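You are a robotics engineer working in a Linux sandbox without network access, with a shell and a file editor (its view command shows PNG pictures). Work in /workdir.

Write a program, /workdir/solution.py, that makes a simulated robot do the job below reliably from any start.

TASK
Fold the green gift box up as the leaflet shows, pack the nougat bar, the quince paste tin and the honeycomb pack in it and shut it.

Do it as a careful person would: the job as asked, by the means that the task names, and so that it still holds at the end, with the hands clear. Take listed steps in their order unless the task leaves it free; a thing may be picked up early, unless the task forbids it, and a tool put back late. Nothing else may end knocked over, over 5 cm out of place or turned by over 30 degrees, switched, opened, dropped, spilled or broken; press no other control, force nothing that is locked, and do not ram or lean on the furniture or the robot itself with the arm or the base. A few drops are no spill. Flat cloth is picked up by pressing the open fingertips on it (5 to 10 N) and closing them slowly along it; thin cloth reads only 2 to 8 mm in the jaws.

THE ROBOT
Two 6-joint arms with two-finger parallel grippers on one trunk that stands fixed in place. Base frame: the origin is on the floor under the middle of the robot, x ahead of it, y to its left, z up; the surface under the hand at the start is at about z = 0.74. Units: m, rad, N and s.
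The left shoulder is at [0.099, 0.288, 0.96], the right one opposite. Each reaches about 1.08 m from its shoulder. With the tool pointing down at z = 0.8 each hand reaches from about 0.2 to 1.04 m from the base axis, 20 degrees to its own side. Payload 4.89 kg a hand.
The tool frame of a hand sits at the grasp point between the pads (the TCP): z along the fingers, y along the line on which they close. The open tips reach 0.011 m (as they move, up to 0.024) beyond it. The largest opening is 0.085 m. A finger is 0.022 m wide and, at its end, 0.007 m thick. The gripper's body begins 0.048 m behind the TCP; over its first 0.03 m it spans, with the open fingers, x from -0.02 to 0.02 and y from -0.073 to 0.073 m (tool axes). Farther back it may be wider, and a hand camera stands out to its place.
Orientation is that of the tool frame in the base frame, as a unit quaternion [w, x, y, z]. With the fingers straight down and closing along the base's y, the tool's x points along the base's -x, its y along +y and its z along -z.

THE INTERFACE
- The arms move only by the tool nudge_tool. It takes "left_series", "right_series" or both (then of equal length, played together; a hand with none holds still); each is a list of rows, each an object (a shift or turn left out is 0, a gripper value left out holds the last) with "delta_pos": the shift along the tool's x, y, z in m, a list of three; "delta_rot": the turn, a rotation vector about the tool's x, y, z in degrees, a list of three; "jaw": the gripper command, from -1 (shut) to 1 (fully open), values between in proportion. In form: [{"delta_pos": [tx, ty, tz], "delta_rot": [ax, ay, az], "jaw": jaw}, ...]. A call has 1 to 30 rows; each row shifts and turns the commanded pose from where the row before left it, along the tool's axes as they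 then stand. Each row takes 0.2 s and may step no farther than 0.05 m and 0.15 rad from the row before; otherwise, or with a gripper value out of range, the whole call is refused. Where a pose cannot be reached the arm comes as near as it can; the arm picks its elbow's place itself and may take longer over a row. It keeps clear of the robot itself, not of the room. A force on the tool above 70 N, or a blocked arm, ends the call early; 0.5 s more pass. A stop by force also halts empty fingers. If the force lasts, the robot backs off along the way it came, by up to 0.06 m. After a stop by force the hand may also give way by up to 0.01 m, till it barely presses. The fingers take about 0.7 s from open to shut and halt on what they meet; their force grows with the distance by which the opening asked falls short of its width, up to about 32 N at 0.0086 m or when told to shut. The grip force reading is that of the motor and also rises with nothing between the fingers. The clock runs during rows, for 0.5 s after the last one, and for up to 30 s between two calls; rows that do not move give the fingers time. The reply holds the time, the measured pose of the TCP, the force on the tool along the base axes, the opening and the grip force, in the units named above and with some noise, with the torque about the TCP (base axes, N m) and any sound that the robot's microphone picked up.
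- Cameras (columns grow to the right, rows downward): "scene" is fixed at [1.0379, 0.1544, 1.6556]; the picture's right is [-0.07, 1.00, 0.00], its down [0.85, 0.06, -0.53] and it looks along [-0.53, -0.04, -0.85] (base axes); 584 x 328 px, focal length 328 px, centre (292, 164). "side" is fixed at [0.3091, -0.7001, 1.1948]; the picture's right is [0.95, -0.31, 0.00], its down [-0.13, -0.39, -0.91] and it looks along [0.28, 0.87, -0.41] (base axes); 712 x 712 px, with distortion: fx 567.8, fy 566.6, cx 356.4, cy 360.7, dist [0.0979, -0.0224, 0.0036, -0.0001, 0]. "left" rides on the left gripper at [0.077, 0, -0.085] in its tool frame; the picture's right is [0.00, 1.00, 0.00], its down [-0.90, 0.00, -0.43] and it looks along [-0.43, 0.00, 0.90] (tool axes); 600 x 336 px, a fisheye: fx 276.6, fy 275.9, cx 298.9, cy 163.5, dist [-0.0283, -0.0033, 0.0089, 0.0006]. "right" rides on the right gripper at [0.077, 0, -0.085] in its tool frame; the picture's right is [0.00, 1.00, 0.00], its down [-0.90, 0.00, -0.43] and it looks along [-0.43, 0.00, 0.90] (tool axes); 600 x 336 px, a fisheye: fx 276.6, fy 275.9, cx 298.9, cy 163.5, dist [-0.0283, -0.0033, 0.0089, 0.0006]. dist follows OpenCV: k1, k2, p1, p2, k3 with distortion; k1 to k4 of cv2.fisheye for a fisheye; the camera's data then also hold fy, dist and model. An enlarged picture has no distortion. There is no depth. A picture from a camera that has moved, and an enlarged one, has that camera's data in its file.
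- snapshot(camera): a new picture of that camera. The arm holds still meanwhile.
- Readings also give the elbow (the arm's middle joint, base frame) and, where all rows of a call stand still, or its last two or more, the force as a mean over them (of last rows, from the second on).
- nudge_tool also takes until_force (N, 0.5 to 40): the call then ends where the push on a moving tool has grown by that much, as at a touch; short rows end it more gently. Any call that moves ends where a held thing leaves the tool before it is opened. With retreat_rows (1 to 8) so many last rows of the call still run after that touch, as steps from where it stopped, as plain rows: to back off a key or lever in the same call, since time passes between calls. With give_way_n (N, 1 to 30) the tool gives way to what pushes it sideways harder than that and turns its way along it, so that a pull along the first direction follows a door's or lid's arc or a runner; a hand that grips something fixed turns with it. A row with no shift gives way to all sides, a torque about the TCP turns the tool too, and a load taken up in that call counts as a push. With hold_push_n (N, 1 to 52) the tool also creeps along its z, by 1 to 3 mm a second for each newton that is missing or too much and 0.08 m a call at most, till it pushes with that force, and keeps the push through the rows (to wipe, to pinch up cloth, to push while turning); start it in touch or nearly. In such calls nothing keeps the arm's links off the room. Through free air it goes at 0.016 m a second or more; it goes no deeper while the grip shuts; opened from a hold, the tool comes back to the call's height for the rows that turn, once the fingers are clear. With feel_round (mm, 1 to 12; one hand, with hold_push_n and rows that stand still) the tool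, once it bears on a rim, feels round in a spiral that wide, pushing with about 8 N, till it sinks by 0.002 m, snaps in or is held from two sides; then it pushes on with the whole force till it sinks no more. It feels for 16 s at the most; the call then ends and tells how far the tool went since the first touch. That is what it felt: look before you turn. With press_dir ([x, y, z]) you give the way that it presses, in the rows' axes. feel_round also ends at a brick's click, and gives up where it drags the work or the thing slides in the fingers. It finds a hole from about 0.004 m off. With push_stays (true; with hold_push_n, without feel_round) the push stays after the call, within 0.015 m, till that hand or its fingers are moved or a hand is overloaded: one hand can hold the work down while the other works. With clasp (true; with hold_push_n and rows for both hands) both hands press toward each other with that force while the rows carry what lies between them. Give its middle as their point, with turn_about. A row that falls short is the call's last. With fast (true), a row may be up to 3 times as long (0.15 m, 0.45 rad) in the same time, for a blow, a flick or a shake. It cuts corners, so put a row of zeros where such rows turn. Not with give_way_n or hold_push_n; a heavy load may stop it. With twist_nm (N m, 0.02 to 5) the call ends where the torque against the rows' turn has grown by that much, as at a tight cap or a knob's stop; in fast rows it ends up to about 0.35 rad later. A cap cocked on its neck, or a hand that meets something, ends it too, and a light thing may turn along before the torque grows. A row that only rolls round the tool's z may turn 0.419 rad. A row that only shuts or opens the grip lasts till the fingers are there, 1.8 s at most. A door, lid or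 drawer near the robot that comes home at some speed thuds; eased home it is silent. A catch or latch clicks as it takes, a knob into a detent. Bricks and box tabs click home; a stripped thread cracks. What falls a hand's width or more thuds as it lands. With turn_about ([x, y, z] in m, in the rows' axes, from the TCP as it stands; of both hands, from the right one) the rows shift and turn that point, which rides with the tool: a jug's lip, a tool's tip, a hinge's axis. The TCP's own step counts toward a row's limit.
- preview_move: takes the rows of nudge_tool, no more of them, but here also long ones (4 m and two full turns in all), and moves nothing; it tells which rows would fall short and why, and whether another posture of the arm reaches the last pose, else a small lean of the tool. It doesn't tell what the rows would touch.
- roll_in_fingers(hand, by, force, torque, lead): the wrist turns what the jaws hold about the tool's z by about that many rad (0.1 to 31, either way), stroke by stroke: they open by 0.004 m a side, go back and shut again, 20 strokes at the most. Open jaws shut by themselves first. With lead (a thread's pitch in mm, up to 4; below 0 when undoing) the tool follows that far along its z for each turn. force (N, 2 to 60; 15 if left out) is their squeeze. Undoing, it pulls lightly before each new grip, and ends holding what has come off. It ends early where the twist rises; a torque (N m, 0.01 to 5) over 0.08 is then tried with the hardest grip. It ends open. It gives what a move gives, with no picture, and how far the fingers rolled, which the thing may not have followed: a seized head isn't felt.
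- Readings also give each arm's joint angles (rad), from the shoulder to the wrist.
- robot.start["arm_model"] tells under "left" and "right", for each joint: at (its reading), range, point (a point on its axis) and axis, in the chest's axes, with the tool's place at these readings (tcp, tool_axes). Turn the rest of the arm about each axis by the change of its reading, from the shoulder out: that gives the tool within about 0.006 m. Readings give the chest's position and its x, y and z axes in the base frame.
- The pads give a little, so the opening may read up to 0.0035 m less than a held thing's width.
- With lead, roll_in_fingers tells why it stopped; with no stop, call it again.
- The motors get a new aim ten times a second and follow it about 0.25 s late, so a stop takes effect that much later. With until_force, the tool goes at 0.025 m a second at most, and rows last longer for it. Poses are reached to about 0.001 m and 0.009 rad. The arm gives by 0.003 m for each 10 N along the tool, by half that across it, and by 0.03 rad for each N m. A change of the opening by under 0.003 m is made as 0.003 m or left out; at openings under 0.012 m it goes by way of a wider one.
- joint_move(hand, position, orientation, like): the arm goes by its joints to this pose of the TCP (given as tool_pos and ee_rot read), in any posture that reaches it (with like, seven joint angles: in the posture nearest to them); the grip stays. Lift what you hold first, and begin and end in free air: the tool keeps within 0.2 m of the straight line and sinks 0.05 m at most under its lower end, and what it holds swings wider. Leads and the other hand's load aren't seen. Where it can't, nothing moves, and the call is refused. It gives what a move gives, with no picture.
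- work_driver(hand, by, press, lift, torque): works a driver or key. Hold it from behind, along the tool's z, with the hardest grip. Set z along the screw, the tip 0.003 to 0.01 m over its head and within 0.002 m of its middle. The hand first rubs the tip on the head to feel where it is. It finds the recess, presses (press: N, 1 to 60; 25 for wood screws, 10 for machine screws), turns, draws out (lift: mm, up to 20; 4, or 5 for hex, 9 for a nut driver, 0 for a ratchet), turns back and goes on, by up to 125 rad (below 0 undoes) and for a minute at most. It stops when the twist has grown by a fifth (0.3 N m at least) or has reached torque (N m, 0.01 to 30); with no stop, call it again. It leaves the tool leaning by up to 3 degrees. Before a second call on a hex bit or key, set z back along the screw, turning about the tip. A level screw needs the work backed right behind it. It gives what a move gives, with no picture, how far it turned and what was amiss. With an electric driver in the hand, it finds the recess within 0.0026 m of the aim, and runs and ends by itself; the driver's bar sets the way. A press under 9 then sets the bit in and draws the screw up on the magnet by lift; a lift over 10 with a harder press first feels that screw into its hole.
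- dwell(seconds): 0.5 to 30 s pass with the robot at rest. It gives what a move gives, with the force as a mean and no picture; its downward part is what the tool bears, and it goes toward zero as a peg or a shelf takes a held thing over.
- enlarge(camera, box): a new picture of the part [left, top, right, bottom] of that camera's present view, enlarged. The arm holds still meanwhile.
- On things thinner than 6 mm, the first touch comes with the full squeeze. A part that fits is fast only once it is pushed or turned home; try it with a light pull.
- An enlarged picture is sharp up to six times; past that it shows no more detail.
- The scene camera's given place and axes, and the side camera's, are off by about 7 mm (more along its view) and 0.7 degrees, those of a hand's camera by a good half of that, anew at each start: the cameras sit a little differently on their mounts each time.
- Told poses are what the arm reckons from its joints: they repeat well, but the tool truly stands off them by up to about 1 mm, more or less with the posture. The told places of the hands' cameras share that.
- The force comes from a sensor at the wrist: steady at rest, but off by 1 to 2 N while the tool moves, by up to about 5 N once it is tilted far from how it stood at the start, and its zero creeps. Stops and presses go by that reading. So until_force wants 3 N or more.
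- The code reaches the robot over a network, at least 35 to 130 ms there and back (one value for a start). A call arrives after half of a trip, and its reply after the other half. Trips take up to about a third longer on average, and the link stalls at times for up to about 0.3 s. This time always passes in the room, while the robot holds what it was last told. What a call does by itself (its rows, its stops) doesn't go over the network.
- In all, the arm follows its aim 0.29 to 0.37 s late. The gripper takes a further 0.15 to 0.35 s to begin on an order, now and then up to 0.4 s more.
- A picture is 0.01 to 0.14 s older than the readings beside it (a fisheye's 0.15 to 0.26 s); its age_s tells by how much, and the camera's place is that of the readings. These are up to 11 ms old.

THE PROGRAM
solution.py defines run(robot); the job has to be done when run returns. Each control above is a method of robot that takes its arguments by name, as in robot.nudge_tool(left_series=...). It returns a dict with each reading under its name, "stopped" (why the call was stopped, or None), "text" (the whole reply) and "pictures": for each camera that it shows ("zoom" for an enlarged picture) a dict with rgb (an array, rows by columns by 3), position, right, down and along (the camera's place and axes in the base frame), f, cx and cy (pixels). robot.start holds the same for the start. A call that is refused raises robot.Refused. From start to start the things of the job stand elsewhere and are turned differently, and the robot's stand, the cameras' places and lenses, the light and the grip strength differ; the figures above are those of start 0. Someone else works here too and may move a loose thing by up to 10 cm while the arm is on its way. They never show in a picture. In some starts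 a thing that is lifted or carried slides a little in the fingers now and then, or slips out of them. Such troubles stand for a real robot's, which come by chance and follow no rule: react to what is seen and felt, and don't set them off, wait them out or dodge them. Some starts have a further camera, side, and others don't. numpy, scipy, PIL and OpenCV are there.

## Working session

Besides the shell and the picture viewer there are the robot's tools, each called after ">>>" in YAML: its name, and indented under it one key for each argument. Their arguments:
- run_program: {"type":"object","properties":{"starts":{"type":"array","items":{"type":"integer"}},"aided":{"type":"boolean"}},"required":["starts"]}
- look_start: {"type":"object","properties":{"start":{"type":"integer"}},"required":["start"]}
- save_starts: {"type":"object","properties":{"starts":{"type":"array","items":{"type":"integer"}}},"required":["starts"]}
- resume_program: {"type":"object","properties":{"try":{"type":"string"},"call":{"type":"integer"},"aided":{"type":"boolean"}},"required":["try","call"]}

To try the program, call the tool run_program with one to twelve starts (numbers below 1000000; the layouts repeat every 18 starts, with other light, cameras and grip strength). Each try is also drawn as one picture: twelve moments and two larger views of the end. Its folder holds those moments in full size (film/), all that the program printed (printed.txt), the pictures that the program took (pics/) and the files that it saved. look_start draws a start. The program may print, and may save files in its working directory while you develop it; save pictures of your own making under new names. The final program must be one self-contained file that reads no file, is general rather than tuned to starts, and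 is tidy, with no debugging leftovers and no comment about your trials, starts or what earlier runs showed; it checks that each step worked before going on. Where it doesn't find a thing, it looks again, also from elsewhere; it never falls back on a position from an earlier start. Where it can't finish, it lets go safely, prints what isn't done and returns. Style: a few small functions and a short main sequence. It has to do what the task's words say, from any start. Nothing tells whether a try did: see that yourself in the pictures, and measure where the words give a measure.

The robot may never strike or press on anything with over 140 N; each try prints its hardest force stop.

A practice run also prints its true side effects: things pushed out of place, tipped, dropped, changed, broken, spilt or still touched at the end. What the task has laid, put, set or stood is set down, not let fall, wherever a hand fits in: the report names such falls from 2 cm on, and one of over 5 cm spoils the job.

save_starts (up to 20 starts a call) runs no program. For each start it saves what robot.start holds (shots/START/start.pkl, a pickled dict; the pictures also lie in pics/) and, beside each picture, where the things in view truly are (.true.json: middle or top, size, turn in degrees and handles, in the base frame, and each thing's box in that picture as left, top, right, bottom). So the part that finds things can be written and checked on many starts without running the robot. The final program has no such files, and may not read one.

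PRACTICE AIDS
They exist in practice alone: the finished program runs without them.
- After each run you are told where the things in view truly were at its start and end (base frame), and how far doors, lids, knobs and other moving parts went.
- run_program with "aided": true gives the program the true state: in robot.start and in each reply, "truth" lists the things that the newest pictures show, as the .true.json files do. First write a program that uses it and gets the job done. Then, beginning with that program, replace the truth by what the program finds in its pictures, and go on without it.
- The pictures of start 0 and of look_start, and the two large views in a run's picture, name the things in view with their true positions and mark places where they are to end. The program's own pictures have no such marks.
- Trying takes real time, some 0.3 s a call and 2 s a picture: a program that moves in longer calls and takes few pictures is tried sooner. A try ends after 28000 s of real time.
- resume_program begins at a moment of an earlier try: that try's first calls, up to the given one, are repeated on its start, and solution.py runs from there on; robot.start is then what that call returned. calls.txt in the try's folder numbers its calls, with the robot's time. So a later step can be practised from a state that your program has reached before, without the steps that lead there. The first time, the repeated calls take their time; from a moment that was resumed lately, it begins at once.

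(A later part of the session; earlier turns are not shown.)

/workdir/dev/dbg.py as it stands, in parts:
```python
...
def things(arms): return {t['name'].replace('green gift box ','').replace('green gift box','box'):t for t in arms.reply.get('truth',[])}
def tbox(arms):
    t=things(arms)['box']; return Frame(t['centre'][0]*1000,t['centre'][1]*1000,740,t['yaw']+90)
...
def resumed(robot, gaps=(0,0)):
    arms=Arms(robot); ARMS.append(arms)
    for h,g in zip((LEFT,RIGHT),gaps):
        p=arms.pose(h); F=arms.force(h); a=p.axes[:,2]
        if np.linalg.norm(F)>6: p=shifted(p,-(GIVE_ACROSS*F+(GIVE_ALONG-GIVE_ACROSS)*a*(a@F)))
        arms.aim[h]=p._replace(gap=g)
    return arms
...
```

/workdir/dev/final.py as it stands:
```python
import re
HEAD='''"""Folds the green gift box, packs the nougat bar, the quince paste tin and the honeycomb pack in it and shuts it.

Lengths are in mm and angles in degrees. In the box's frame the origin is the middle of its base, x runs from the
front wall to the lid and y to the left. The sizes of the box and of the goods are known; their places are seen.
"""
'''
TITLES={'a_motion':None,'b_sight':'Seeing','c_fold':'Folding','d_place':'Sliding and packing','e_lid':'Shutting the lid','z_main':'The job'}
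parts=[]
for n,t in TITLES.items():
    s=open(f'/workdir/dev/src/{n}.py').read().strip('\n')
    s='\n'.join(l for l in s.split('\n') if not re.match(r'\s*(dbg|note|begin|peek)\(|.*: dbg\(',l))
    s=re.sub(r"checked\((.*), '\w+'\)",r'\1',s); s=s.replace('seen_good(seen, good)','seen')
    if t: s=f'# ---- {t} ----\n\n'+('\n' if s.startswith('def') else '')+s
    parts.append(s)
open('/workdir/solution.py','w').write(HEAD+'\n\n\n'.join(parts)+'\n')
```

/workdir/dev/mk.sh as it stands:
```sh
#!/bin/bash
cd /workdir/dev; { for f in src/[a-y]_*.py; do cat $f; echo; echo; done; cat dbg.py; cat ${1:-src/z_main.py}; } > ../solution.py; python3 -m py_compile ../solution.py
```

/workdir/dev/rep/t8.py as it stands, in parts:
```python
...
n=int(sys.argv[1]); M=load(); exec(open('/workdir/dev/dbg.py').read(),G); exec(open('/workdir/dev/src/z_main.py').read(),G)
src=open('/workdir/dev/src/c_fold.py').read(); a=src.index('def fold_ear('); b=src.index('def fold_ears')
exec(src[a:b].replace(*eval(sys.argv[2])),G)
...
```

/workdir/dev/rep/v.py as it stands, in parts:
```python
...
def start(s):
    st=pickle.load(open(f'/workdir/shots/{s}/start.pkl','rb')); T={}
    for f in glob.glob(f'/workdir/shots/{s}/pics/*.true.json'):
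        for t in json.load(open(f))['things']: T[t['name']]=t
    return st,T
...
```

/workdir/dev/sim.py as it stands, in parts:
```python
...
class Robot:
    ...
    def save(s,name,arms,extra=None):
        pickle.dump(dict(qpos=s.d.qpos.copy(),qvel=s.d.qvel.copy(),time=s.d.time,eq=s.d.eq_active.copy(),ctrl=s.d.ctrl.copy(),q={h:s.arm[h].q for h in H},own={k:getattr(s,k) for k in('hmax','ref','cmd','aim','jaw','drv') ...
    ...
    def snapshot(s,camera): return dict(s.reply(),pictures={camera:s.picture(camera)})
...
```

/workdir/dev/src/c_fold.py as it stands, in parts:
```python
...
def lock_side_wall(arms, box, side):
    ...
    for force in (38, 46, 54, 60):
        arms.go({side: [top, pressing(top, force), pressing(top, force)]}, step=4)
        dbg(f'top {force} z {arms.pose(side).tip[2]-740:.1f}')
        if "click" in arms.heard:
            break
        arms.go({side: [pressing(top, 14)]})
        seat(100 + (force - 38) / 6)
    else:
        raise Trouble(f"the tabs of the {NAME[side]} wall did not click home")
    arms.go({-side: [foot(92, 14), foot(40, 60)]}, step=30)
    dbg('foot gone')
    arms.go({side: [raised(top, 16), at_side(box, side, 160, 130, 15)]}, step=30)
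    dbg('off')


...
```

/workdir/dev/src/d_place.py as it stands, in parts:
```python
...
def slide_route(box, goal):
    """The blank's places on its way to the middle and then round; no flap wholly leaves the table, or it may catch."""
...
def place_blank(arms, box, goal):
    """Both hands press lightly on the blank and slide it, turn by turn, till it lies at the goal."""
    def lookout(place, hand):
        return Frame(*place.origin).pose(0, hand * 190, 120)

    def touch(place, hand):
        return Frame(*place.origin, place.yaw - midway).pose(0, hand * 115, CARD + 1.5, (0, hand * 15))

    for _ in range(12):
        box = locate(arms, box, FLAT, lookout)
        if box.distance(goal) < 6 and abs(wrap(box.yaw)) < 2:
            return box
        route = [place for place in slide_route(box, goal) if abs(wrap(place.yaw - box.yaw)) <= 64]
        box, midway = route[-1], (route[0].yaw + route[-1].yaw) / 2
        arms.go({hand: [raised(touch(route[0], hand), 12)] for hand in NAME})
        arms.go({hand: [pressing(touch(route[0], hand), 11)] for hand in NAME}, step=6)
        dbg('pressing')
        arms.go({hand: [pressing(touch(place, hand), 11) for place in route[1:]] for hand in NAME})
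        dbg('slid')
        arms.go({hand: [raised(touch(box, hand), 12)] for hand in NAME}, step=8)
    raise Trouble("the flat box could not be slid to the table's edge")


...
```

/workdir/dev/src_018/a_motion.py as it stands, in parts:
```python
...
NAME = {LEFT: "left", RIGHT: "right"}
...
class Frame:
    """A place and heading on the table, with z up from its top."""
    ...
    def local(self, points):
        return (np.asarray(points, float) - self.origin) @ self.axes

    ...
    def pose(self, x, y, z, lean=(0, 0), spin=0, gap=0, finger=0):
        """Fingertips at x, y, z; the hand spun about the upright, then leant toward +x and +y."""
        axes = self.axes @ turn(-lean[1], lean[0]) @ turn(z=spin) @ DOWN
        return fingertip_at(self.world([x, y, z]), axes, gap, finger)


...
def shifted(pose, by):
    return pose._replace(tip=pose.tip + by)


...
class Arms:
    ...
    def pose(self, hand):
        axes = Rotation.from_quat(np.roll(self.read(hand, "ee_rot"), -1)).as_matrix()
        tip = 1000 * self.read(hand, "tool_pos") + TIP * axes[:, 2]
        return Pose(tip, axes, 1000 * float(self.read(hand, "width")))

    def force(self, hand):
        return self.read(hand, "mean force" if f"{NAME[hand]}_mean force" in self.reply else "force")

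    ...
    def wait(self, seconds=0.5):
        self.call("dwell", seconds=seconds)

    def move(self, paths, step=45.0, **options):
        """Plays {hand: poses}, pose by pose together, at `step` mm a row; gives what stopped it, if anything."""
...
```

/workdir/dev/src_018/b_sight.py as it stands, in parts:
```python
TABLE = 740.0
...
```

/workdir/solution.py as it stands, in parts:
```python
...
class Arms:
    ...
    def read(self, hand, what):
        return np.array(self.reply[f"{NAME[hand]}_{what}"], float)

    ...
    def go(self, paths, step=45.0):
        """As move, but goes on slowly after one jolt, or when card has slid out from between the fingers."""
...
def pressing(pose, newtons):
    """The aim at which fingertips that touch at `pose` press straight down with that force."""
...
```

>>> resume_program:
  try: "021_start328"
  call: 172
  aided: true

```text
start 328: the program ran to its end; ended at 337 s after 11 calls; force stops 0; side effects: none; picture: runs/022_start328/film.png
truly, at the start (base frame, m): green gift box middle [0.699, 0.144, 0.741], turned -159.0 degrees; nougat bar middle [0.695, -0.258, 0.749], turned -22.0 degrees; green gift box inside top [0.7, 0.14, 0.743], turned -159.0 degrees; quince paste tin middle [0.53, 0.494, 0.749], turned -121.0 degrees; honeycomb pack middle [0.816, 0.47, 0.749], turned -141.0 degrees; green gift box right back ear middle [0.607, 0.005, 0.741], turned to 0.0 degrees (shut 90.0, open 0.0); green gift box right lid wing middle [0.654, -0.084, 0.741], turned to 0.0 degrees (shut 90.0, open 0.0); green gift box right wall top middle [0.533, 0.082, 0.741], turned to 0.0 degrees (shut 90.0, open 0.0); green gift box right inner wall middle [0.5, 0.07, 0.741], turned to 0.0 degrees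 (shut 90.0, open 0.0); green gift box right outer wall middle [0.567, 0.095, 0.741], turned to 0.0 degrees (shut 90.0, open 0.0); green gift box back wall middle [0.734, 0.051, 0.741], turned to -0.0 degrees (shut 90.0, open 0.0); green gift box lid middle [0.768, -0.04, 0.741], turned to 0.0 degrees (shut 90.0, open 0.0); green gift box right front ear middle [0.538, 0.188, 0.741], turned to -0.0 degrees (shut 90.0, open 0.0); green gift box front wall middle [0.664, 0.237, 0.741], turned to 0.0 degrees (shut 90.0, open 0.0); green gift box tuck flap middle [0.801, -0.128, 0.741], turned to -0.0 degrees (shut 90.0, open 0.0); green gift box left front ear middle [0.791, 0.283, 0.741], turned to -0.0 degrees (shut 90.0, open 0.0)
truly, at the end (base frame, m): green gift box middle [0.562, -0.01, 0.741], turned -92.0 degrees; nougat bar middle [0.696, -0.44, 0.749], turned -1.0 degrees; green gift box inside top [0.566, -0.01, 0.743], turned -92.0 degrees; quince paste tin middle [0.53, 0.494, 0.749], turned -121.0 degrees; honeycomb pack middle [0.816, 0.47, 0.749], turned -141.0 degrees; green gift box left inner wall middle [0.566, 0.091, 0.774], turned to 85.7 degrees (shut 90.0, open 0.0); green gift box left outer wall middle [0.567, 0.098, 0.774], turned to 89.6 degrees (shut 90.0, open 0.0); green gift box left front ear middle [0.53, 0.097, 0.773], turned to 89.6 degrees (shut 90.0, open 0.0); green gift box left wall top middle [0.566, 0.095, 0.806], turned to 93.6 degrees (shut 90.0, open 0.0); green gift box left back ear middle [0.603, 0.094, 0.773], turned to 89.6 degrees (shut 90.0, open 0.0); green gift box front wall middle [0.495, -0.007, 0.774], turned to 89.3 degrees (shut 90.0, open 0.0); green gift box back wall middle [0.629, -0.013, 0.774], turned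 to 89.3 degrees (shut 90.0, open 0.0); green gift box left lid wing middle [0.634, 0.109, 0.873], turned to 0.1 degrees (shut 90.0, open 0.0); green gift box lid middle [0.629, -0.013, 0.871], turned to 0.9 degrees (shut 90.0, open 0.0); green gift box right inner wall middle [0.558, -0.111, 0.774], turned to 85.9 degrees (shut 90.0, open 0.0); green gift box right front ear middle [0.521, -0.113, 0.773], turned to 89.6 degrees (shut 90.0, open 0.0)
truly, parts that move: green gift box right back ear turns from 90 (shut) to 0 (open) degrees: 0 at the start, -45.4 to 151.1 on the way, 89.6 at the end; green gift box right lid wing turns from 90 (shut) to 0 (open) degrees: 0 at the start, 0 to 0.1 on the way, 0.1 at the end; green gift box right wall top turns from 90 (shut) to 0 (open) degrees: 0 at the start, 0 to 94.6 on the way, 93.5 at the end; green gift box right inner wall turns from 90 (shut) to 0 (open) degrees: 0 at the start, 0 to 132 on the way, 85.9 at the end; green gift box right outer wall turns from 90 (shut) to 0 (open) degrees: 0 at the start, 0 to 90.5 on the way, 89.6 at the end; green gift box back wall turns from 90 (shut) to 0 (open) degrees: -0 at the start, -0 to 153 on the way, 89.3 at the end; green gift box lid turns from 90 (shut) to 0 (open) degrees: 0 at the start, -0.1 to 1.5 on the way, 0.9 at the end; green gift box right front ear turns from 90 (shut) to 0 (open) degrees: -0 at the start, -60.1 to 151.6 on the way, 89.6 at the end
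352]
right_tool_pos: [0.5625, 0.0703, 0.7634]
right_ee_rot: [0.021, 0.019, 0.931, 0.364]
right_force: [0.4, -3.9, 9.3]
right_torque: [0.09, 0.08, 0.01]
right_width: 0.0
right_gripper_force: 31.4
right_joint angles: [0.358, 0.805, 0.0, 1.876, 3.054, 0.906, 0.529]
right_elbow: [0.3442, -0.3061, 1.255]
left joints allow a turn about the tool's z of: [3.316, -2.618]
chest position: [-0.0008, -0.0, 0.96]
chest axes: [[1.0, 0.0, 0.0008], [0.0, 1.0, 0.0002], [-0.0008, -0.0002, 1.0]]
heard: click, click
[562. -10. 740.] -2.0
start OW 89.9 WT 81.7 IW 98.6 top [-33.7 101.4  71.9] [-8.9  1.6 25.4] foot [-1.6 96.1  6.3] [ 0.6 -4.2  9.1] 
aim [-30.5 101.2  62.4] [-1.7 98.   3.3]
press 38 OW 89.9 WT 81.9 IW 98.4 top [-33.8 101.6  71.8] [-9.3  0.8 29.9] foot [-1.6 96.1  6.3] [ 0.9 -4.1  8.9] 
press 46 OW 89.8 WT 88.0 IW 92.4 top [-33.7 101.7  71.2] [-10.    0.9  33.6] foot [-1.5 96.1  6.3] [ 0.9 -3.9  8.9] 
press 54 OW 89.8 WT 94.7 IW 85.7 top [-33.7 101.8  70.8] [-13.2   0.9  39.1] foot [-1.4 96.1  6.3] [ 1.6 -3.9  8.4] 
foot off OW 89.7 WT 94.8 IW 85.6 top [-33.6 101.8  71. ] [-8.9  0.  28. ] foot [-1.7 91.3 12. ] [ 0.2  0.6 -0.9] 
press 46 OW 89.8 WT 94.8 IW 85.6 top [-33.6 101.8  70.9] [-9.7  0.3 32.3] foot [-1.7 91.3 12.2] [ 0.3  0.6 -0.9] 
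press 54 OW 89.8 WT 94.8 IW 85.6 top [-33.5 101.7  70.8] [-13.3   0.6  39.8] foot [-1.9 91.3 12.3] [ 0.2  0.5 -0.7] 
press 60 OW 89.9 WT 94.8 IW 85.6 top [-33.5 101.6  70.7] [-14.4   1.   44.3] foot [-1.9 91.3 12.4] [ 0.2  0.5 -0.8] 
off OW 89.6 WT 93.6 IW 85.7 top [-34.2 103.1  77.7] [ 0.   0.1 -0.3] foot [-1.2 91.5 11.7] [ 0.3  0.5 -0.9]
```

```bash
cd /workdir; cat > dev/exp/peek.py <<'E'
def run(robot):
    print(robot.start['text'][:1800]); print('STOPPED',robot.start.get('stopped'))
    for c in ('scene','left','right'): robot.snapshot(camera=c)
E
sh dev/mk.sh exp/peek.py; sed -n 28,36p runs/021_start18004/calls.txt
```

```text
28 41.9 s snapshot
29 44.6 s nudge_tool
30 45.9 s nudge_tool
31 47.0 s nudge_tool
32 53.8 s nudge_tool
33 57.9 s nudge_tool
34 58.9 s nudge_tool
35 61.0 s nudge_tool
36 62.1 s dwell
```

>>> resume_program:
  try: "021_start18004"
  call: 31
  aided: true

```text
start 18004: the program ran to its end; ended at 47 s after 3 calls; force stops 1, the hardest at 70 N; side effects: gift box is still touched; gift box front is still touched; picture: runs/023_start18004/film.png
truly, at the start (base frame, m): green gift box middle [0.699, 0.144, 0.741], turned -159.0 degrees; nougat bar middle [0.695, -0.258, 0.749], turned -22.0 degrees; green gift box inside top [0.7, 0.14, 0.743], turned -159.0 degrees; quince paste tin middle [0.53, 0.494, 0.749], turned -121.0 degrees; honeycomb pack middle [0.816, 0.47, 0.749], turned -141.0 degrees; green gift box right back ear middle [0.607, 0.005, 0.741], turned to 0.0 degrees (shut 90.0, open 0.0); green gift box right lid wing middle [0.654, -0.084, 0.741], turned to 0.0 degrees (shut 90.0, open 0.0); green gift box right wall top middle [0.533, 0.082, 0.741], turned to 0.0 degrees (shut 90.0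, open 0.0); green gift box right inner wall middle [0.5, 0.07, 0.741], turned to 0.0 degrees (shut 90.0, open 0.0); green gift box right outer wall middle [0.567, 0.095, 0.741], turned to 0.0 degrees (shut 90.0, open 0.0); green gift box right front ear middle [0.538, 0.188, 0.741], turned to -0.0 degrees (shut 90.0, open 0.0); green gift box front wall middle [0.664, 0.237, 0.741], turned to 0.0 degrees (shut 90.0, open 0.0); green gift box back wall middle [0.734, 0.051, 0.741], turned to -0.0 degrees (shut 90.0, open 0.0); green gift box lid middle [0.768, -0.04, 0.741], turned to 0.0 degrees (shut 90.0, open 0.0); green gift box tuck flap middle [0.801, -0.128, 0.741], turned to -0.0 degrees (shut 90.0, open 0.0); green gift box left front ear middle [0.791, 0.283, 0.741], turned to -0.0 degrees (shut 90.0, open 0.0)
truly, at the end (base frame, m): green gift box middle [0.693, 0.131, 0.741], turned -159.0 degrees; nougat bar middle [0.699, -0.439, 0.749], turned 0.0 degrees; green gift box inside top [0.695, 0.127, 0.743], turned -159.0 degrees; quince paste tin middle [0.53, 0.494, 0.749], turned -121.0 degrees; honeycomb pack middle [0.816, 0.47, 0.749], turned -141.0 degrees; green gift box right back ear middle [0.603, -0.009, 0.742], turned to 0.0 degrees (shut 90.0, open 0.0); green gift box left front ear middle [0.784, 0.271, 0.742], turned to 0.0 degrees (shut 90.0, open 0.0); green gift box left outer wall middle [0.825, 0.182, 0.742], turned to 0.0 degrees (shut 90.0, open 0.0); green gift box right outer wall middle [0.562, 0.08, 0.742], turned to 0.0 degrees (shut 90.0, open 0.0); green gift box back wall middle [0.729, 0.038, 0.741], turned to -0.0 degrees (shut 90.0, open 0.0); green gift box front wall middle [0.657, 0.223, 0.742], turned to 0.0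 degrees (shut 90.0, open 0.0); green gift box left wall top middle [0.858, 0.195, 0.742], turned to 0.0 degrees (shut 90.0, open 0.0); green gift box right wall top middle [0.528, 0.067, 0.742], turned to -0.0 degrees (shut 90.0, open 0.0); green gift box right lid wing middle [0.651, -0.098, 0.742], turned to 0.0 degrees (shut 90.0, open 0.0); green gift box left inner wall middle [0.891, 0.207, 0.742], turned to 0.0 degrees (shut 90.0, open 0.0); green gift box right inner wall middle [0.495, 0.054, 0.742], turned to 0.0 degrees (shut 90.0, open 0.0)
truly, parts that move: green gift box right back ear turns from 90 (shut) to 0 (open) degrees: 0 at the start, 0 to 0 on the way, 0 at the end; green gift box right lid wing turns from 90 (shut) to 0 (open) degrees: 0 at the start, 0 to 0 on the way, 0 at the end; green gift box right wall top turns from 90 (shut) to 0 (open) degrees: 0 at the start, 0 to 0 on the way, -0 at the end; green gift box right inner wall turns from 90 (shut) to 0 (open) degrees: 0 at the start, 0 to 0 on the way, 0 at the end; green gift box right outer wall turns from 90 (shut) to 0 (open) degrees: 0 at the start, 0 to 0 on the way, 0 at the end; green gift box right front ear turns from 90 (shut) to 0 (open) degrees: -0 at the start, -0 to -0 on the way, -0 at the end; green gift box front wall turns from 90 (shut) to 0 (open) degrees: 0 at the start, 0 to 0 on the way, 0 at the end; green gift box back wall turns from 90 (shut) to 0 (open) degrees: -0 at the start, -0 to -0 on the way, -0 at the end
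t: 47.0
left_tool_pos: [0.7557, 0.2336, 0.7686]
left_ee_rot: [-0.034, 0.262, 0.956, -0.126]
left_force: [-0.4, 0.7, 0.9]
left_torque: [-0.06, -0.09, 0.01]
left_width: 0.004
left_gripper_force: 1.9
left_joint angles: [-0.002, 0.826, 0.0, 1.379, 2.068, 1.346, -0.552]
left_elbow: [0.3731, 0.4129, 1.2478]
right_tool_pos: [0.6311, 0.0258, 0.7671]
right_ee_rot: [0.036, 0.265, 0.954, 0.135]
right_force: [0.9, 0.8, 0.5]
right_torque: [0.0, 0.1, 0.0]
right_width: 0.0
right_gripper_force: 18.3
right_joint angles: [0.422, 0.756, 0.0, 1.66, 2.648, 1.41, 0.981]
right_elbow: [0.3229, -0.294, 1.269]
left joints allow a turn about the tool's z of: [2.443, -3.491]
right joints allow a turn about the tool's z of: [1.92, -4.014]
chest position: [-0.0003, -0.0002, 0.9601]
chest axes: [[1.0, -0.0005, 0.0003], [0.0005, 1.0, 0.0], [-0.0003, 0.0, 1.0]]
stops so far: 1, the hardest at 70 N
stopped in row 3 (left hand): the force on the tool passed its limit at 70 N (the readings are from after the stop); the commanded pose is now the measured one
STOPPED stopped in row 3 (left hand): the force on the tool passed its limit at 70 N (the readings are from after the stop); the commanded pose is now the measured one
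```

```bash
cd /workdir; ls runs/023_start18004/pics; python3 - <<'E'
from PIL import Image
import glob
fs=sorted(glob.glob('runs/023_start18004/pics/*.png'))[-3:]
print(fs)
sheet=Image.new('RGB',(1800,1350))
for i,f in enumerate(fs):
    im=Image.open(f).convert('RGB')
    if 'left' in f: sheet.paste(im.resize((1800,1008),Image.LANCZOS),(0,0))
    elif 'scene' in f: sheet.paste(im,(0,1010))
    else: sheet.paste(im,(700,1010))
sheet.save('dev/stop023.png')
E
```

```text
040_scene.json
040_scene.png
041_left.json
041_left.png
042_right.json
042_right.png
['runs/023_start18004/pics/040_scene.png', 'runs/023_start18004/pics/041_left.png', 'runs/023_start18004/pics/042_right.png']
```

View /workdir/dev/stop023.png

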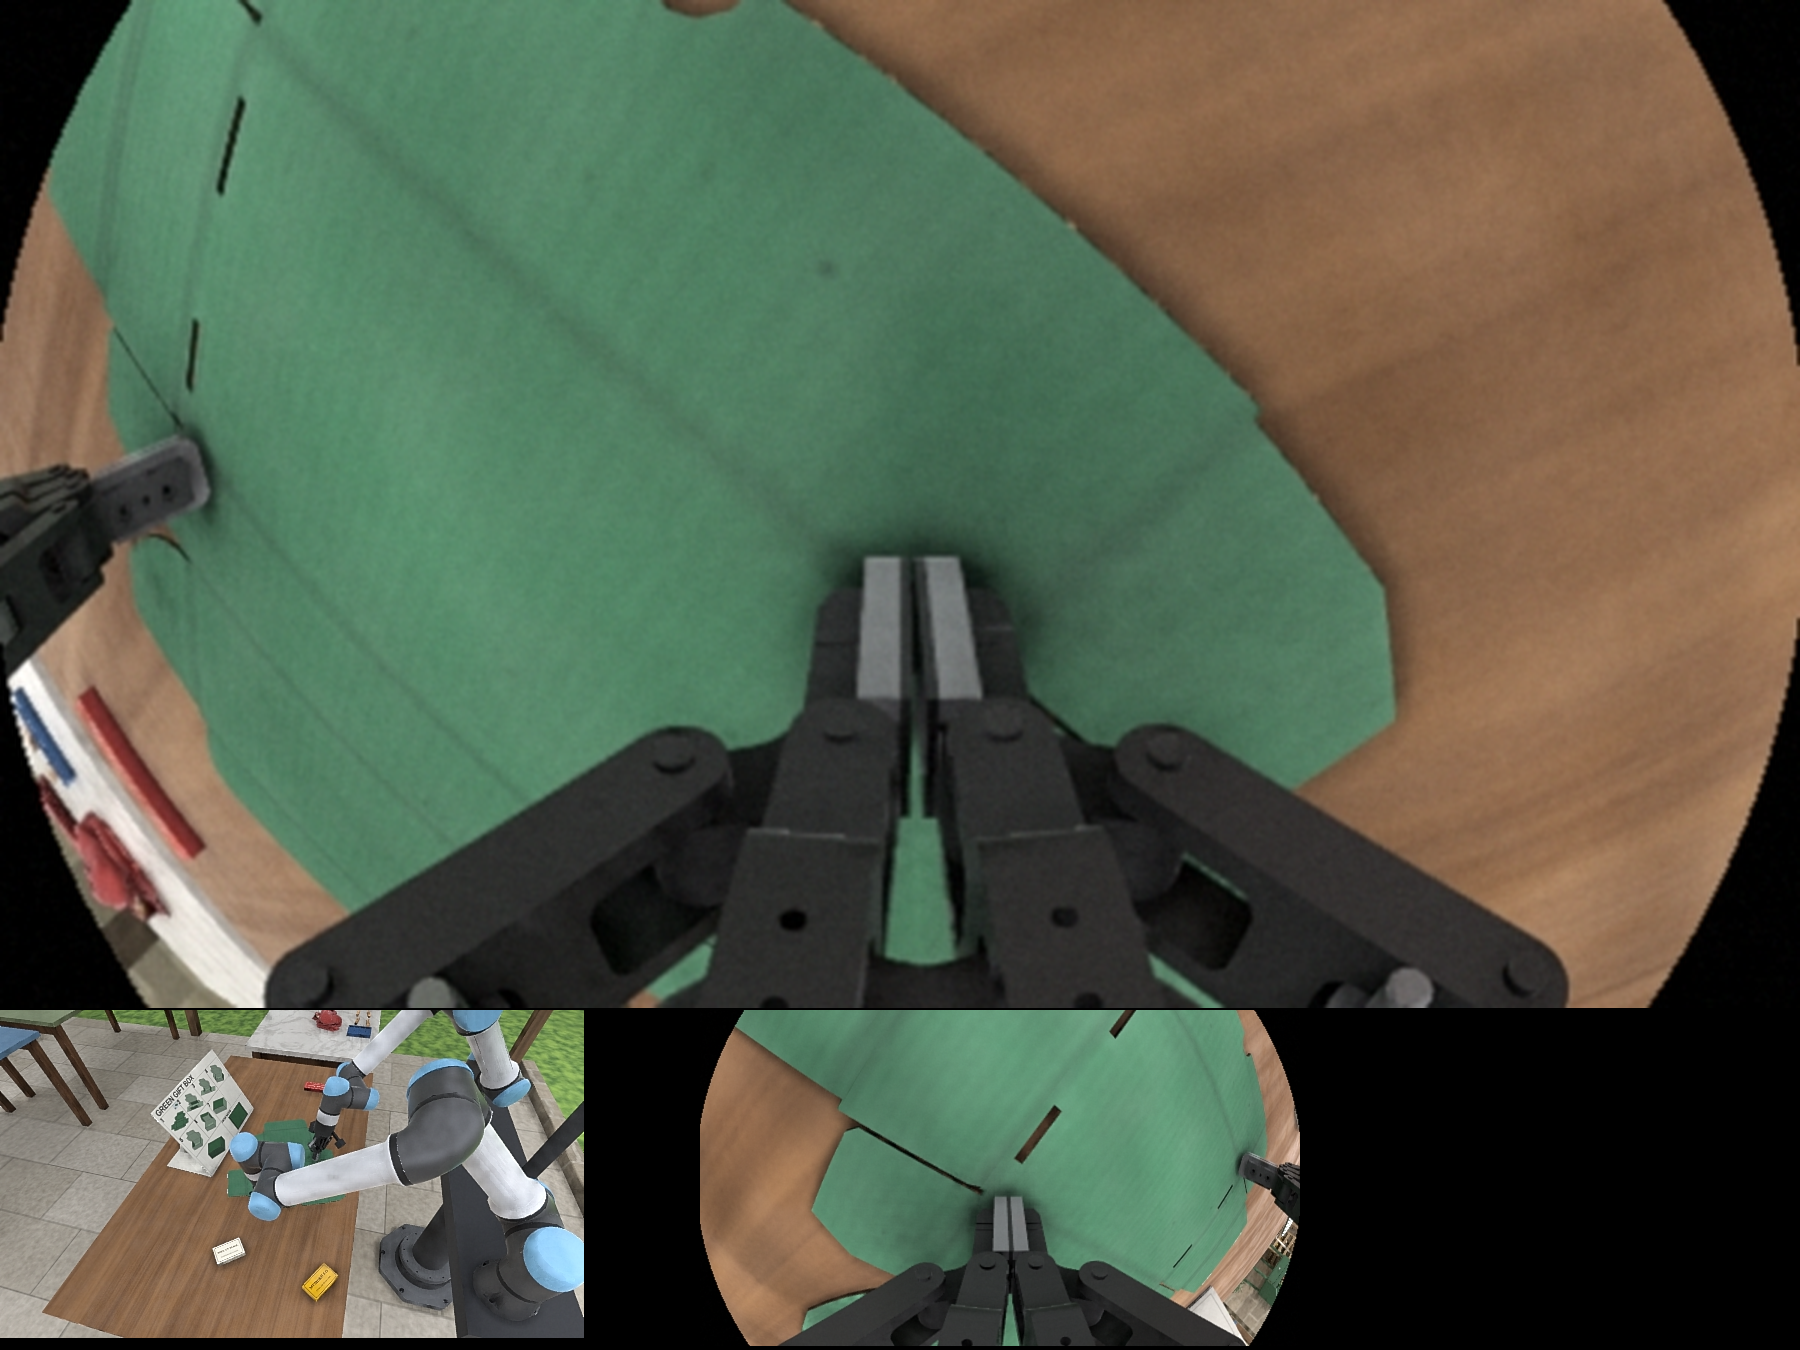

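```bash
cd /workdir; cat > dev/exp/slide1.py <<'E'
def run(robot):
    arms=resumed(robot); arms.wait()
    arms.reply={**arms.reply,**{k:v for k,v in robot.snapshot(camera='scene').items() if k=='truth'}}
    box=tbox(arms); print(box.origin,box.yaw)
    def show(tag):
        print(tag,*[f"{NAME[h]} {box.local(arms.pose(h).tip)} F {arms.force(h)} gap {arms.pose(h).gap:.1f} |" for h in NAME], tbox(arms).origin if 'box' in things(arms) else '')
    show('start')
    goal=Frame(557,0,TABLE); route=slide_route(box,goal); d=route[1].origin-route[0].origin; print(d)
    base={h:arms.aim[h] for h in NAME}
    for k in range(1,9):
        s=arms.move({h:[shifted(base[h],d*k/3)] for h in NAME},step=4); show(f'{k} {s}')
E
sh dev/mk.sh exp/slide1.py
```

```text
(no output)
```

>>> resume_program:
  try: "021_start18004"
  call: 30
  aided: true

```text
start 18004: the program ran to its end; ended at 56 s after 10 calls; force stops 0; side effects: gift box is still touched; gift box front is still touched; gift box back is still touched; gift box right back ear is still touched; picture: runs/024_start18004/film.png
truly, at the start (base frame, m): green gift box middle [0.699, 0.144, 0.741], turned -159.0 degrees; nougat bar middle [0.695, -0.258, 0.749], turned -22.0 degrees; green gift box inside top [0.7, 0.14, 0.743], turned -159.0 degrees; quince paste tin middle [0.53, 0.494, 0.749], turned -121.0 degrees; honeycomb pack middle [0.816, 0.47, 0.749], turned -141.0 degrees; green gift box right back ear middle [0.607, 0.005, 0.741], turned to 0.0 degrees (shut 90.0, open 0.0); green gift box right lid wing middle [0.654, -0.084, 0.741], turned to 0.0 degrees (shut 90.0, open 0.0); green gift box right wall top middle [0.533, 0.082, 0.741], turned to 0.0 degrees (shut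 90.0, open 0.0); green gift box right inner wall middle [0.5, 0.07, 0.741], turned to 0.0 degrees (shut 90.0, open 0.0); green gift box right outer wall middle [0.567, 0.095, 0.741], turned to 0.0 degrees (shut 90.0, open 0.0); green gift box right front ear middle [0.538, 0.188, 0.741], turned to -0.0 degrees (shut 90.0, open 0.0); green gift box front wall middle [0.664, 0.237, 0.741], turned to 0.0 degrees (shut 90.0, open 0.0); green gift box back wall middle [0.734, 0.051, 0.741], turned to -0.0 degrees (shut 90.0, open 0.0); green gift box lid middle [0.768, -0.04, 0.741], turned to 0.0 degrees (shut 90.0, open 0.0); green gift box tuck flap middle [0.801, -0.128, 0.741], turned to -0.0 degrees (shut 90.0, open 0.0); green gift box left front ear middle [0.791, 0.283, 0.741], turned to -0.0 degrees (shut 90.0, open 0.0)
truly, at the end (base frame, m): green gift box middle [0.686, 0.105, 0.741], turned -159.0 degrees; nougat bar middle [0.699, -0.439, 0.749], turned 0.0 degrees; green gift box inside top [0.687, 0.101, 0.743], turned -159.0 degrees; quince paste tin middle [0.53, 0.494, 0.749], turned -121.0 degrees; honeycomb pack middle [0.816, 0.47, 0.749], turned -141.0 degrees; green gift box right back ear middle [0.594, -0.034, 0.742], turned to 0.0 degrees (shut 90.0, open 0.0); green gift box left front ear middle [0.778, 0.243, 0.742], turned to 0.0 degrees (shut 90.0, open 0.0); green gift box left outer wall middle [0.818, 0.154, 0.742], turned to 0.0 degrees (shut 90.0, open 0.0); green gift box right outer wall middle [0.554, 0.055, 0.742], turned to 0.0 degrees (shut 90.0, open 0.0); green gift box front wall middle [0.651, 0.197, 0.741], turned to 0.0 degrees (shut 90.0, open 0.0); green gift box back wall middle [0.72, 0.012, 0.741], turned to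 -0.0 degrees (shut 90.0, open 0.0); green gift box right wall top middle [0.52, 0.042, 0.742], turned to -0.0 degrees (shut 90.0, open 0.0); green gift box left wall top middle [0.851, 0.167, 0.742], turned to -0.0 degrees (shut 90.0, open 0.0); green gift box right lid wing middle [0.641, -0.123, 0.742], turned to 0.0 degrees (shut 90.0, open 0.0); green gift box right inner wall middle [0.487, 0.03, 0.742], turned to -0.0 degrees (shut 90.0, open 0.0); green gift box left inner wall middle [0.884, 0.179, 0.742], turned to -0.0 degrees (shut 90.0, open 0.0)
truly, parts that move: green gift box right back ear turns from 90 (shut) to 0 (open) degrees: 0 at the start, 0 to 0 on the way, 0 at the end; green gift box right lid wing turns from 90 (shut) to 0 (open) degrees: 0 at the start, 0 to 0 on the way, 0 at the end; green gift box right wall top turns from 90 (shut) to 0 (open) degrees: 0 at the start, 0 to 0 on the way, -0 at the end; green gift box right inner wall turns from 90 (shut) to 0 (open) degrees: 0 at the start, 0 to 0 on the way, -0 at the end; green gift box right outer wall turns from 90 (shut) to 0 (open) degrees: 0 at the start, 0 to 0 on the way, 0 at the end; green gift box right front ear turns from 90 (shut) to 0 (open) degrees: -0 at the start, -0 to -0 on the way, -0 at the end; green gift box front wall turns from 90 (shut) to 0 (open) degrees: 0 at the start, 0 to 0 on the way, 0 at the end; green gift box back wall turns from 90 (shut) to 0 (open) degrees: -0 at the start, -0 to -0 on the way, -0 at the end
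[699. 144. 740.] -69.0
start left [-70.3  90.6   4.7] F [-0.1  1.2  8.3] gap 0.0 | right [ 70.1 -90.4   4.4] F [-1.3 -1.3  8.7] gap 0.0 | [699. 144. 740.]
[ -6.7 -18.    0. ]
1 None left [-67.1  87.1   4.9] F [1.1 4.  7.1] gap 0.0 | right [ 74.4 -93.4   4.3] F [0.  1.5 8.5] gap 0.0 | [698. 140. 740.]
2 None left [-62.5  83.5   4.8] F [0.6 4.8 9.9] gap 0.0 | right [ 79.3 -97.7   4.3] F [0.3 3.  6.7] gap 0.0 | [696. 135. 740.]
3 None left [-57.5  79.6   4.6] F [ 1.2  4.6 10.1] gap 0.0 | right [  84.  -102.1    4.1] F [1.6 2.2 6.7] gap 0.0 | [694. 130. 740.]
4 None left [-52.3  75.4   4.6] F [1.  4.3 9.6] gap 0.0 | right [  88.8 -106.5    4.1] F [1.4 2.7 5.8] gap 0.0 | [693. 125. 740.]
5 None left [-48.1  71.6   4.6] F [0.8 4.4 9.8] gap 0.0 | right [  93.6 -110.1    4.2] F [0.7 2.2 5.3] gap 0.0 | [691. 120. 740.]
6 None left [-43.4  67.6   4.5] F [0.4 5.5 9.9] gap 0.0 | right [  98.3 -114.4    4. ] F [ 2.   4.4 11.5] gap 0.0 | [689. 115. 740.]
7 None left [-38.2  63.5   4.7] F [ 0.7  5.  10.1] gap 0.0 | right [ 102.8 -118.5    3.9] F [ 1.6  4.5 11.5] gap 0.0 | [687. 109. 740.]
8 None left [-33.5  59.2   4.6] F [1.5 5.2 9.4] gap 0.0 | right [ 107.  -122.5    3.9] F [ 1.1  3.4 12.1] gap 0.0 | [686. 105. 740.]
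```

```bash
cd /workdir; cat > dev/exp/slide2.py <<'E'
def run(robot):
    arms=resumed(robot)
    box=Frame(699,144,TABLE,-69)
    def show(tag):
        print(tag,*[f"{NAME[h]} {box.local(arms.pose(h).tip)} F {arms.force(h)} gap {arms.pose(h).gap:.1f} |" for h in NAME], tbox(arms).origin if 'box' in things(arms) else '')
    d=np.array([-6.7,-18,0]); base={h:arms.aim[h] for h in NAME}
    for rep in range(10):
        s=arms.move({h:[shifted(base[h],d*k) for k in range(1,6)] for h in NAME}); show(f'{rep} out {s}')
        s=arms.move({h:[shifted(base[h],d*k) for k in range(4,-1,-1)] for h in NAME}); show(f'{rep} back {s}')
E
sh dev/mk.sh exp/slide2.py
```

```text
(no output)
```

>>> resume_program:
  try: "021_start18004"
  call: 30

```text
start 18004: the program ran to its end; ended at 79 s after 20 calls; force stops 1, the hardest at 70 N; side effects: gift box front is still touched; gift box right side is still touched; picture: runs/025_start18004/film.png
truly, at the start (base frame, m): green gift box middle [0.699, 0.144, 0.741], turned -159.0 degrees; nougat bar middle [0.695, -0.258, 0.749], turned -22.0 degrees; green gift box inside top [0.7, 0.14, 0.743], turned -159.0 degrees; quince paste tin middle [0.53, 0.494, 0.749], turned -121.0 degrees; honeycomb pack middle [0.816, 0.47, 0.749], turned -141.0 degrees; green gift box right back ear middle [0.607, 0.005, 0.741], turned to 0.0 degrees (shut 90.0, open 0.0); green gift box right lid wing middle [0.654, -0.084, 0.741], turned to 0.0 degrees (shut 90.0, open 0.0); green gift box right wall top middle [0.533, 0.082, 0.741], turned to 0.0 degrees (shut 90.0, open 0.0); green gift box right inner wall middle [0.5, 0.07, 0.741], turned to 0.0 degrees (shut 90.0, open 0.0); green gift box right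 outer wall middle [0.567, 0.095, 0.741], turned to 0.0 degrees (shut 90.0, open 0.0); green gift box right front ear middle [0.538, 0.188, 0.741], turned to -0.0 degrees (shut 90.0, open 0.0); green gift box front wall middle [0.664, 0.237, 0.741], turned to 0.0 degrees (shut 90.0, open 0.0); green gift box back wall middle [0.734, 0.051, 0.741], turned to -0.0 degrees (shut 90.0, open 0.0); green gift box lid middle [0.768, -0.04, 0.741], turned to 0.0 degrees (shut 90.0, open 0.0); green gift box tuck flap middle [0.801, -0.128, 0.741], turned to -0.0 degrees (shut 90.0, open 0.0); green gift box left front ear middle [0.791, 0.283, 0.741], turned to -0.0 degrees (shut 90.0, open 0.0)
truly, at the end (base frame, m): green gift box middle [0.735, 0.144, 0.741], turned -153.0 degrees; nougat bar middle [0.699, -0.439, 0.749], turned 0.0 degrees; green gift box inside top [0.737, 0.141, 0.743], turned -153.0 degrees; quince paste tin middle [0.53, 0.494, 0.749], turned -121.0 degrees; honeycomb pack middle [0.816, 0.47, 0.749], turned -141.0 degrees; green gift box right outer wall middle [0.61, 0.08, 0.741], turned to -0.0 degrees (shut 90.0, open 0.0); green gift box right back ear middle [0.66, -0.004, 0.742], turned to 0.1 degrees (shut 90.0, open 0.0); green gift box right wall top middle [0.578, 0.063, 0.742], turned to 0.4 degrees (shut 90.0, open 0.0); green gift box left front ear middle [0.81, 0.293, 0.742], turned to 0.5 degrees (shut 90.0, open 0.0); green gift box front wall middle [0.69, 0.232, 0.742], turned to 0.0 degrees (shut 90.0, open 0.0); green gift box right inner wall middle [0.546, 0.047, 0.742], turned to -0.0 degrees (shut 90.0, open 0.0); green gift box left outer wall middle [0.861, 0.209, 0.742], turned to 0.0 degrees (shut 90.0, open 0.0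); green gift box left wall top middle [0.892, 0.225, 0.742], turned to -0.0 degrees (shut 90.0, open 0.0); green gift box back wall middle [0.78, 0.056, 0.742], turned to 0.0 degrees (shut 90.0, open 0.0); green gift box right front ear middle [0.57, 0.17, 0.742], turned to 0.7 degrees (shut 90.0, open 0.0); green gift box right lid wing middle [0.717, -0.087, 0.742], turned to 0.1 degrees (shut 90.0, open 0.0)
truly, parts that move: green gift box right back ear turns from 90 (shut) to 0 (open) degrees: 0 at the start, 0 to 0.1 on the way, 0.1 at the end; green gift box right lid wing turns from 90 (shut) to 0 (open) degrees: 0 at the start, 0 to 0.1 on the way, 0.1 at the end; green gift box right wall top turns from 90 (shut) to 0 (open) degrees: 0 at the start, 0 to 0.8 on the way, 0.4 at the end; green gift box right inner wall turns from 90 (shut) to 0 (open) degrees: 0 at the start, -0.1 to 0 on the way, -0 at the end; green gift box right outer wall turns from 90 (shut) to 0 (open) degrees: 0 at the start, 0 to 0 on the way, -0 at the end; green gift box right front ear turns from 90 (shut) to 0 (open) degrees: -0 at the start, -0 to 1.1 on the way, 0.7 at the end; green gift box front wall turns from 90 (shut) to 0 (open) degrees: 0 at the start, 0 to 0.1 on the way, 0 at the end; green gift box back wall turns from 90 (shut) to 0 (open) degrees: -0 at the start, -0 to -0 on the way, 0 at the end
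ght [ 141.6 -153.     4.4] F [0.6 1.8 8.4] gap 0.0 | 
0 back None left [-69.5  89.1   4.2] F [-0.9 -2.3 11.8] gap 0.0 | right [ 71.  -91.2   4.4] F [-3.7 -6.7 13.2] gap 0.0 | 
1 out None left [ 0.5 27.8  4.2] F [1.3 5.2 9.8] gap 0.0 | right [ 140.7 -152.4    3.9] F [0.8 2.9 9.5] gap 0.0 | 
1 back None left [-68.9  89.3   4.2] F [ 0.  -3.  10.5] gap 0.0 | right [ 70.8 -90.7   4.4] F [ 0.  -4.2  7.2] gap 0.0 | 
2 out None left [-0.  27.9  4.4] F [ 1.1  5.4 10.7] gap 0.0 | right [ 140.3 -152.6    4. ] F [1.8 3.3 9.3] gap 0.0 | 
2 back None left [-68.8  89.    4.3] F [-0.3 -2.8  9.7] gap 0.0 | right [ 70.8 -90.6   4. ] F [-2.3 -6.2 12.2] gap 0.0 | 
3 out None left [ 0.1 27.6  4.5] F [ 1.4  4.9 11.5] gap 0.0 | right [ 140.3 -152.4    4. ] F [ 0.9  3.8 11.3] gap 0.0 | 
3 back None left [-68.8  89.5   4.3] F [-0.2 -3.   9.6] gap 0.0 | right [ 71.  -91.2   4.1] F [-2.1 -5.9 11.1] gap 0.0 | 
4 out None left [-0.1 27.8  4.8] F [ 2.2  6.3 11.2] gap 0.0 | right [ 140.1 -152.9    4.3] F [ 0.7  3.4 11.6] gap 0.0 | 
4 back None left [-69.1  88.9   4.3] F [-0.2 -3.   9.7] gap 0.0 | right [ 70.5 -91.2   4. ] F [ 0.6 -3.9  6.4] gap 0.0 | 
5 out stopped in row 4 (left hand): the force on the tool passed its limit at 70 N (the readings are from after the stop); the commanded pose is now the measured one left [-38.7  61.2   5.4] F [-0.6  0.9  0.6] gap 2.8 | right [ 100.  -118.3    4.7] F [-1.3  1.2  5.1] gap 0.0 | 
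5 back None left [-69.5  91.2   3.9] F [-0.5 -1.6  7.7] gap 0.8 | right [ 70.8 -89.7   4. ] F [-2.  -6.2 11.1] gap 0.0 | 
6 out None left [ 0.6 28.7  4.9] F [ 1.   4.7 10.4] gap 0.0 | right [ 140.3 -150.6    4.2] F [1.8 3.9 9.4] gap 0.0 | 
6 back None left [-68.8  90.7   3.7] F [-1.  -3.4  9.4] gap 1.2 | right [ 71.2 -89.9   3.9] F [-0.4 -4.7  9.8] gap 0.0 | 
7 out None left [ 0.4 29.   5. ] F [-0.1  5.2 11.5] gap 0.0 | right [ 140.5 -151.5    4.3] F [ 1.6  4.6 10.8] gap 0.0 | 
7 back None left [-69.   90.6   3.9] F [-1.6 -2.3  9.4] gap 1.2 | right [ 70.9 -89.3   3.9] F [-0.7 -4.6  9.4] gap 0.0 | 
8 out None left [ 0.9 28.9  5. ] F [1.1 3.5 8.3] gap 0.0 | right [ 140.3 -150.9    4.1] F [2.4 3.  8.8] gap 0.0 | 
8 back None left [-68.8  90.4   3.9] F [-0.8 -3.1  9. ] gap 1.2 | right [ 70.6 -89.9   3.8] F [-0.8 -4.6  9.5] gap 0.0 | 
9 out None left [ 0.7 28.6  4.8] F [ 1.   5.1 11.4] gap 0.0 | right [ 140.3 -150.9    4. ] F [1.6 3.6 9.5] gap 0.0 | 
9 back None left [-68.2  90.1   3.8] F [-1.1 -3.4  9.3] gap 1.6 | right [ 71.3 -89.8   4. ] F [-0.1 -5.5 11.7] gap 0.0 |
```

```bash
cd /workdir; cat > dev/exp/slide3.py <<'E'
def run(robot):
    arms=resumed(robot)
    box=Frame(699,144,TABLE,-69)
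    def show(tag):
        print(tag,*[f"F {arms.force(h)} g {arms.pose(h).gap:.1f}" for h in NAME], *([tbox(arms).origin[:2],tbox(arms).yaw] if 'box' in things(arms) else []))
    d=np.array([-6.7,-18,0]); base={h:arms.aim[h] for h in NAME}
    for rep in range(24):
        s=arms.move({h:[shifted(base[h],d*k) for k in range(1,6)] for h in NAME},step=10)
        if s or rep%4==0: show(f'{rep} out {s}')
        s=arms.move({h:[shifted(base[h],d*k) for k in range(4,-1,-1)] for h in NAME},step=10)
        if s or rep%4==0: show(f'{rep} back {s}')
E
sh dev/mk.sh exp/slide3.py
```

```text
(no output)
```

>>> resume_program:
  try: "021_start18004"
  call: 30
  aided: true

```text
start 18004: the program ran to its end; ended at 175 s after 48 calls; force stops 0; side effects: gift box front is still touched; gift box right side is still touched; picture: runs/026_start18004/film.png
truly, at the start (base frame, m): green gift box middle [0.699, 0.144, 0.741], turned -159.0 degrees; nougat bar middle [0.695, -0.258, 0.749], turned -22.0 degrees; green gift box inside top [0.7, 0.14, 0.743], turned -159.0 degrees; quince paste tin middle [0.53, 0.494, 0.749], turned -121.0 degrees; honeycomb pack middle [0.816, 0.47, 0.749], turned -141.0 degrees; green gift box right back ear middle [0.607, 0.005, 0.741], turned to 0.0 degrees (shut 90.0, open 0.0); green gift box right lid wing middle [0.654, -0.084, 0.741], turned to 0.0 degrees (shut 90.0, open 0.0); green gift box right wall top middle [0.533, 0.082, 0.741], turned to 0.0 degrees (shut 90.0, open 0.0); green gift box right inner wall middle [0.5, 0.07, 0.741], turned to 0.0 degrees (shut 90.0, open 0.0); green gift box right outer wall middle [0.567, 0.095, 0.741], turned to 0.0 degrees (shut 90.0, open 0.0); green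 gift box right front ear middle [0.538, 0.188, 0.741], turned to -0.0 degrees (shut 90.0, open 0.0); green gift box front wall middle [0.664, 0.237, 0.741], turned to 0.0 degrees (shut 90.0, open 0.0); green gift box back wall middle [0.734, 0.051, 0.741], turned to -0.0 degrees (shut 90.0, open 0.0); green gift box lid middle [0.768, -0.04, 0.741], turned to 0.0 degrees (shut 90.0, open 0.0); green gift box tuck flap middle [0.801, -0.128, 0.741], turned to -0.0 degrees (shut 90.0, open 0.0); green gift box left front ear middle [0.791, 0.283, 0.741], turned to -0.0 degrees (shut 90.0, open 0.0)
truly, at the end (base frame, m): green gift box middle [0.771, 0.145, 0.741], turned -159.0 degrees; nougat bar middle [0.699, -0.439, 0.749], turned 0.0 degrees; green gift box inside top [0.772, 0.141, 0.743], turned -159.0 degrees; quince paste tin middle [0.53, 0.494, 0.749], turned -121.0 degrees; honeycomb pack middle [0.816, 0.47, 0.749], turned -141.0 degrees; green gift box front wall middle [0.736, 0.237, 0.741], turned to -0.0 degrees (shut 90.0, open 0.0); green gift box right wall top middle [0.605, 0.082, 0.742], turned to 0.6 degrees (shut 90.0, open 0.0); green gift box right outer wall middle [0.639, 0.095, 0.741], turned to -0.0 degrees (shut 90.0, open 0.0); green gift box right back ear middle [0.679, 0.006, 0.742], turned to 0.0 degrees (shut 90.0, open 0.0); green gift box right inner wall middle [0.572, 0.07, 0.742], turned to 0.1 degrees (shut 90.0, open 0.0); green gift box left front ear middle [0.863, 0.283, 0.742], turned to 0.1 degrees (shut 90.0, open 0.0); green gift box right front ear middle [0.61, 0.189, 0.742], turned to 0.2 degrees (shut 90.0, open 0.0); green gift box left outer wall middle [0.903, 0.194, 0.742], turned to 0.0 degrees (shut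 90.0, open 0.0); green gift box right lid wing middle [0.726, -0.083, 0.742], turned to 0.0 degrees (shut 90.0, open 0.0); green gift box back wall middle [0.805, 0.052, 0.742], turned to 0.0 degrees (shut 90.0, open 0.0); green gift box left wall top middle [0.936, 0.207, 0.742], turned to -0.0 degrees (shut 90.0, open 0.0)
truly, parts that move: green gift box right back ear turns from 90 (shut) to 0 (open) degrees: 0 at the start, 0 to 0 on the way, 0 at the end; green gift box right lid wing turns from 90 (shut) to 0 (open) degrees: 0 at the start, 0 to 0 on the way, 0 at the end; green gift box right wall top turns from 90 (shut) to 0 (open) degrees: 0 at the start, 0 to 1 on the way, 0.6 at the end; green gift box right inner wall turns from 90 (shut) to 0 (open) degrees: 0 at the start, 0 to 0.1 on the way, 0.1 at the end; green gift box right outer wall turns from 90 (shut) to 0 (open) degrees: 0 at the start, 0 to 0 on the way, -0 at the end; green gift box right front ear turns from 90 (shut) to 0 (open) degrees: -0 at the start, -0 to 0.3 on the way, 0.2 at the end; green gift box front wall turns from 90 (shut) to 0 (open) degrees: 0 at the start, 0 to 0 on the way, -0 at the end; green gift box back wall turns from 90 (shut) to 0 (open) degrees: -0 at the start, -0 to -0 on the way, 0 at the end
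0 out None F [1.7 4.5 8.6] g 0.0 F [0.8 1.4 6. ] g 0.0 [674.  73.] -69.0
0 back None F [-0.5 -3.   8.3] g 0.0 F [-0.8 -4.2  8.9] g 0.0 [704. 142.] -69.0
4 out None F [ 1.3  5.3 11.4] g 0.0 F [ 0.2  1.8 11.6] g 0.0 [695.  72.] -67.0
4 back None F [-1.7 -1.2  9.1] g 0.0 F [-2.  -5.8 11.4] g 0.0 [726. 146.] -68.0
8 out None F [ 0.1  4.7 12. ] g 0.0 F [1.6 4.  8.3] g 0.0 [709.  72.] -67.0
8 back None F [-1.9 -2.1 10.6] g 0.0 F [-1.2 -6.1 11. ] g 0.0 [740. 148.] -68.0
12 out None F [1.4 4.7 8.7] g 0.0 F [0.8 3.3 8.9] g 0.0 [719.  73.] -67.0
12 back None F [-1.3 -2.7 11. ] g 0.0 F [-1.8 -6.3 10.5] g 0.0 [749. 149.] -68.0
16 out None F [ 1.   5.4 10.6] g 0.0 F [1.6 3.5 8.7] g 0.0 [727.  73.] -67.0
16 back None F [-2.5 -3.1 11.1] g 0.0 F [-1.7 -5.4 10.1] g 0.0 [757. 148.] -68.0
20 out None F [1.7 4.7 9.1] g 0.0 F [2.  2.5 8.1] g 0.0 [735.  71.] -68.0
20 back None F [-1.4 -3.  12.5] g 0.0 F [-2.6 -6.  10.9] g 0.0 [765. 146.] -69.0
```

```bash
cd /workdir; cp -r dev/src dev/src_021; python3 - <<'E'
p='dev/src/d_place.py'; s=open(p).read()
old="for place in route[1:]] for hand in NAME})"
assert s.count(old)==1
s=s.replace(old,"for place in route[1:]] for hand in NAME}, step=10)"); open(p,'w').write(s)
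p='dev/src/c_fold.py'; s=open(p).read()
old='''did not click home")\n'''
assert s.count(old)==1
s=s.replace(old,old+"    arms.go({side: [pressing(top, min(force + 12, 60))] * 2}, step=4)\n"); open(p,'w').write(s)
E
python3 dev/final.py; diff dev/final_020.py solution.py; python3 -m py_compile solution.py; awk 'length>120' solution.py; python3 -m pyflakes solution.py 2>/dev/null; cp solution.py dev/final_027.py
```

```text
707a708
>     arms.go({side: [pressing(top, min(force + 12, 60))] * 2}, step=4)
878c879
<         arms.go({hand: [pressing(touch(place, hand), 11) for place in route[1:]] for hand in NAME})
---
>         arms.go({hand: [pressing(touch(place, hand), 11) for place in route[1:]] for hand in NAME}, step=10)
```

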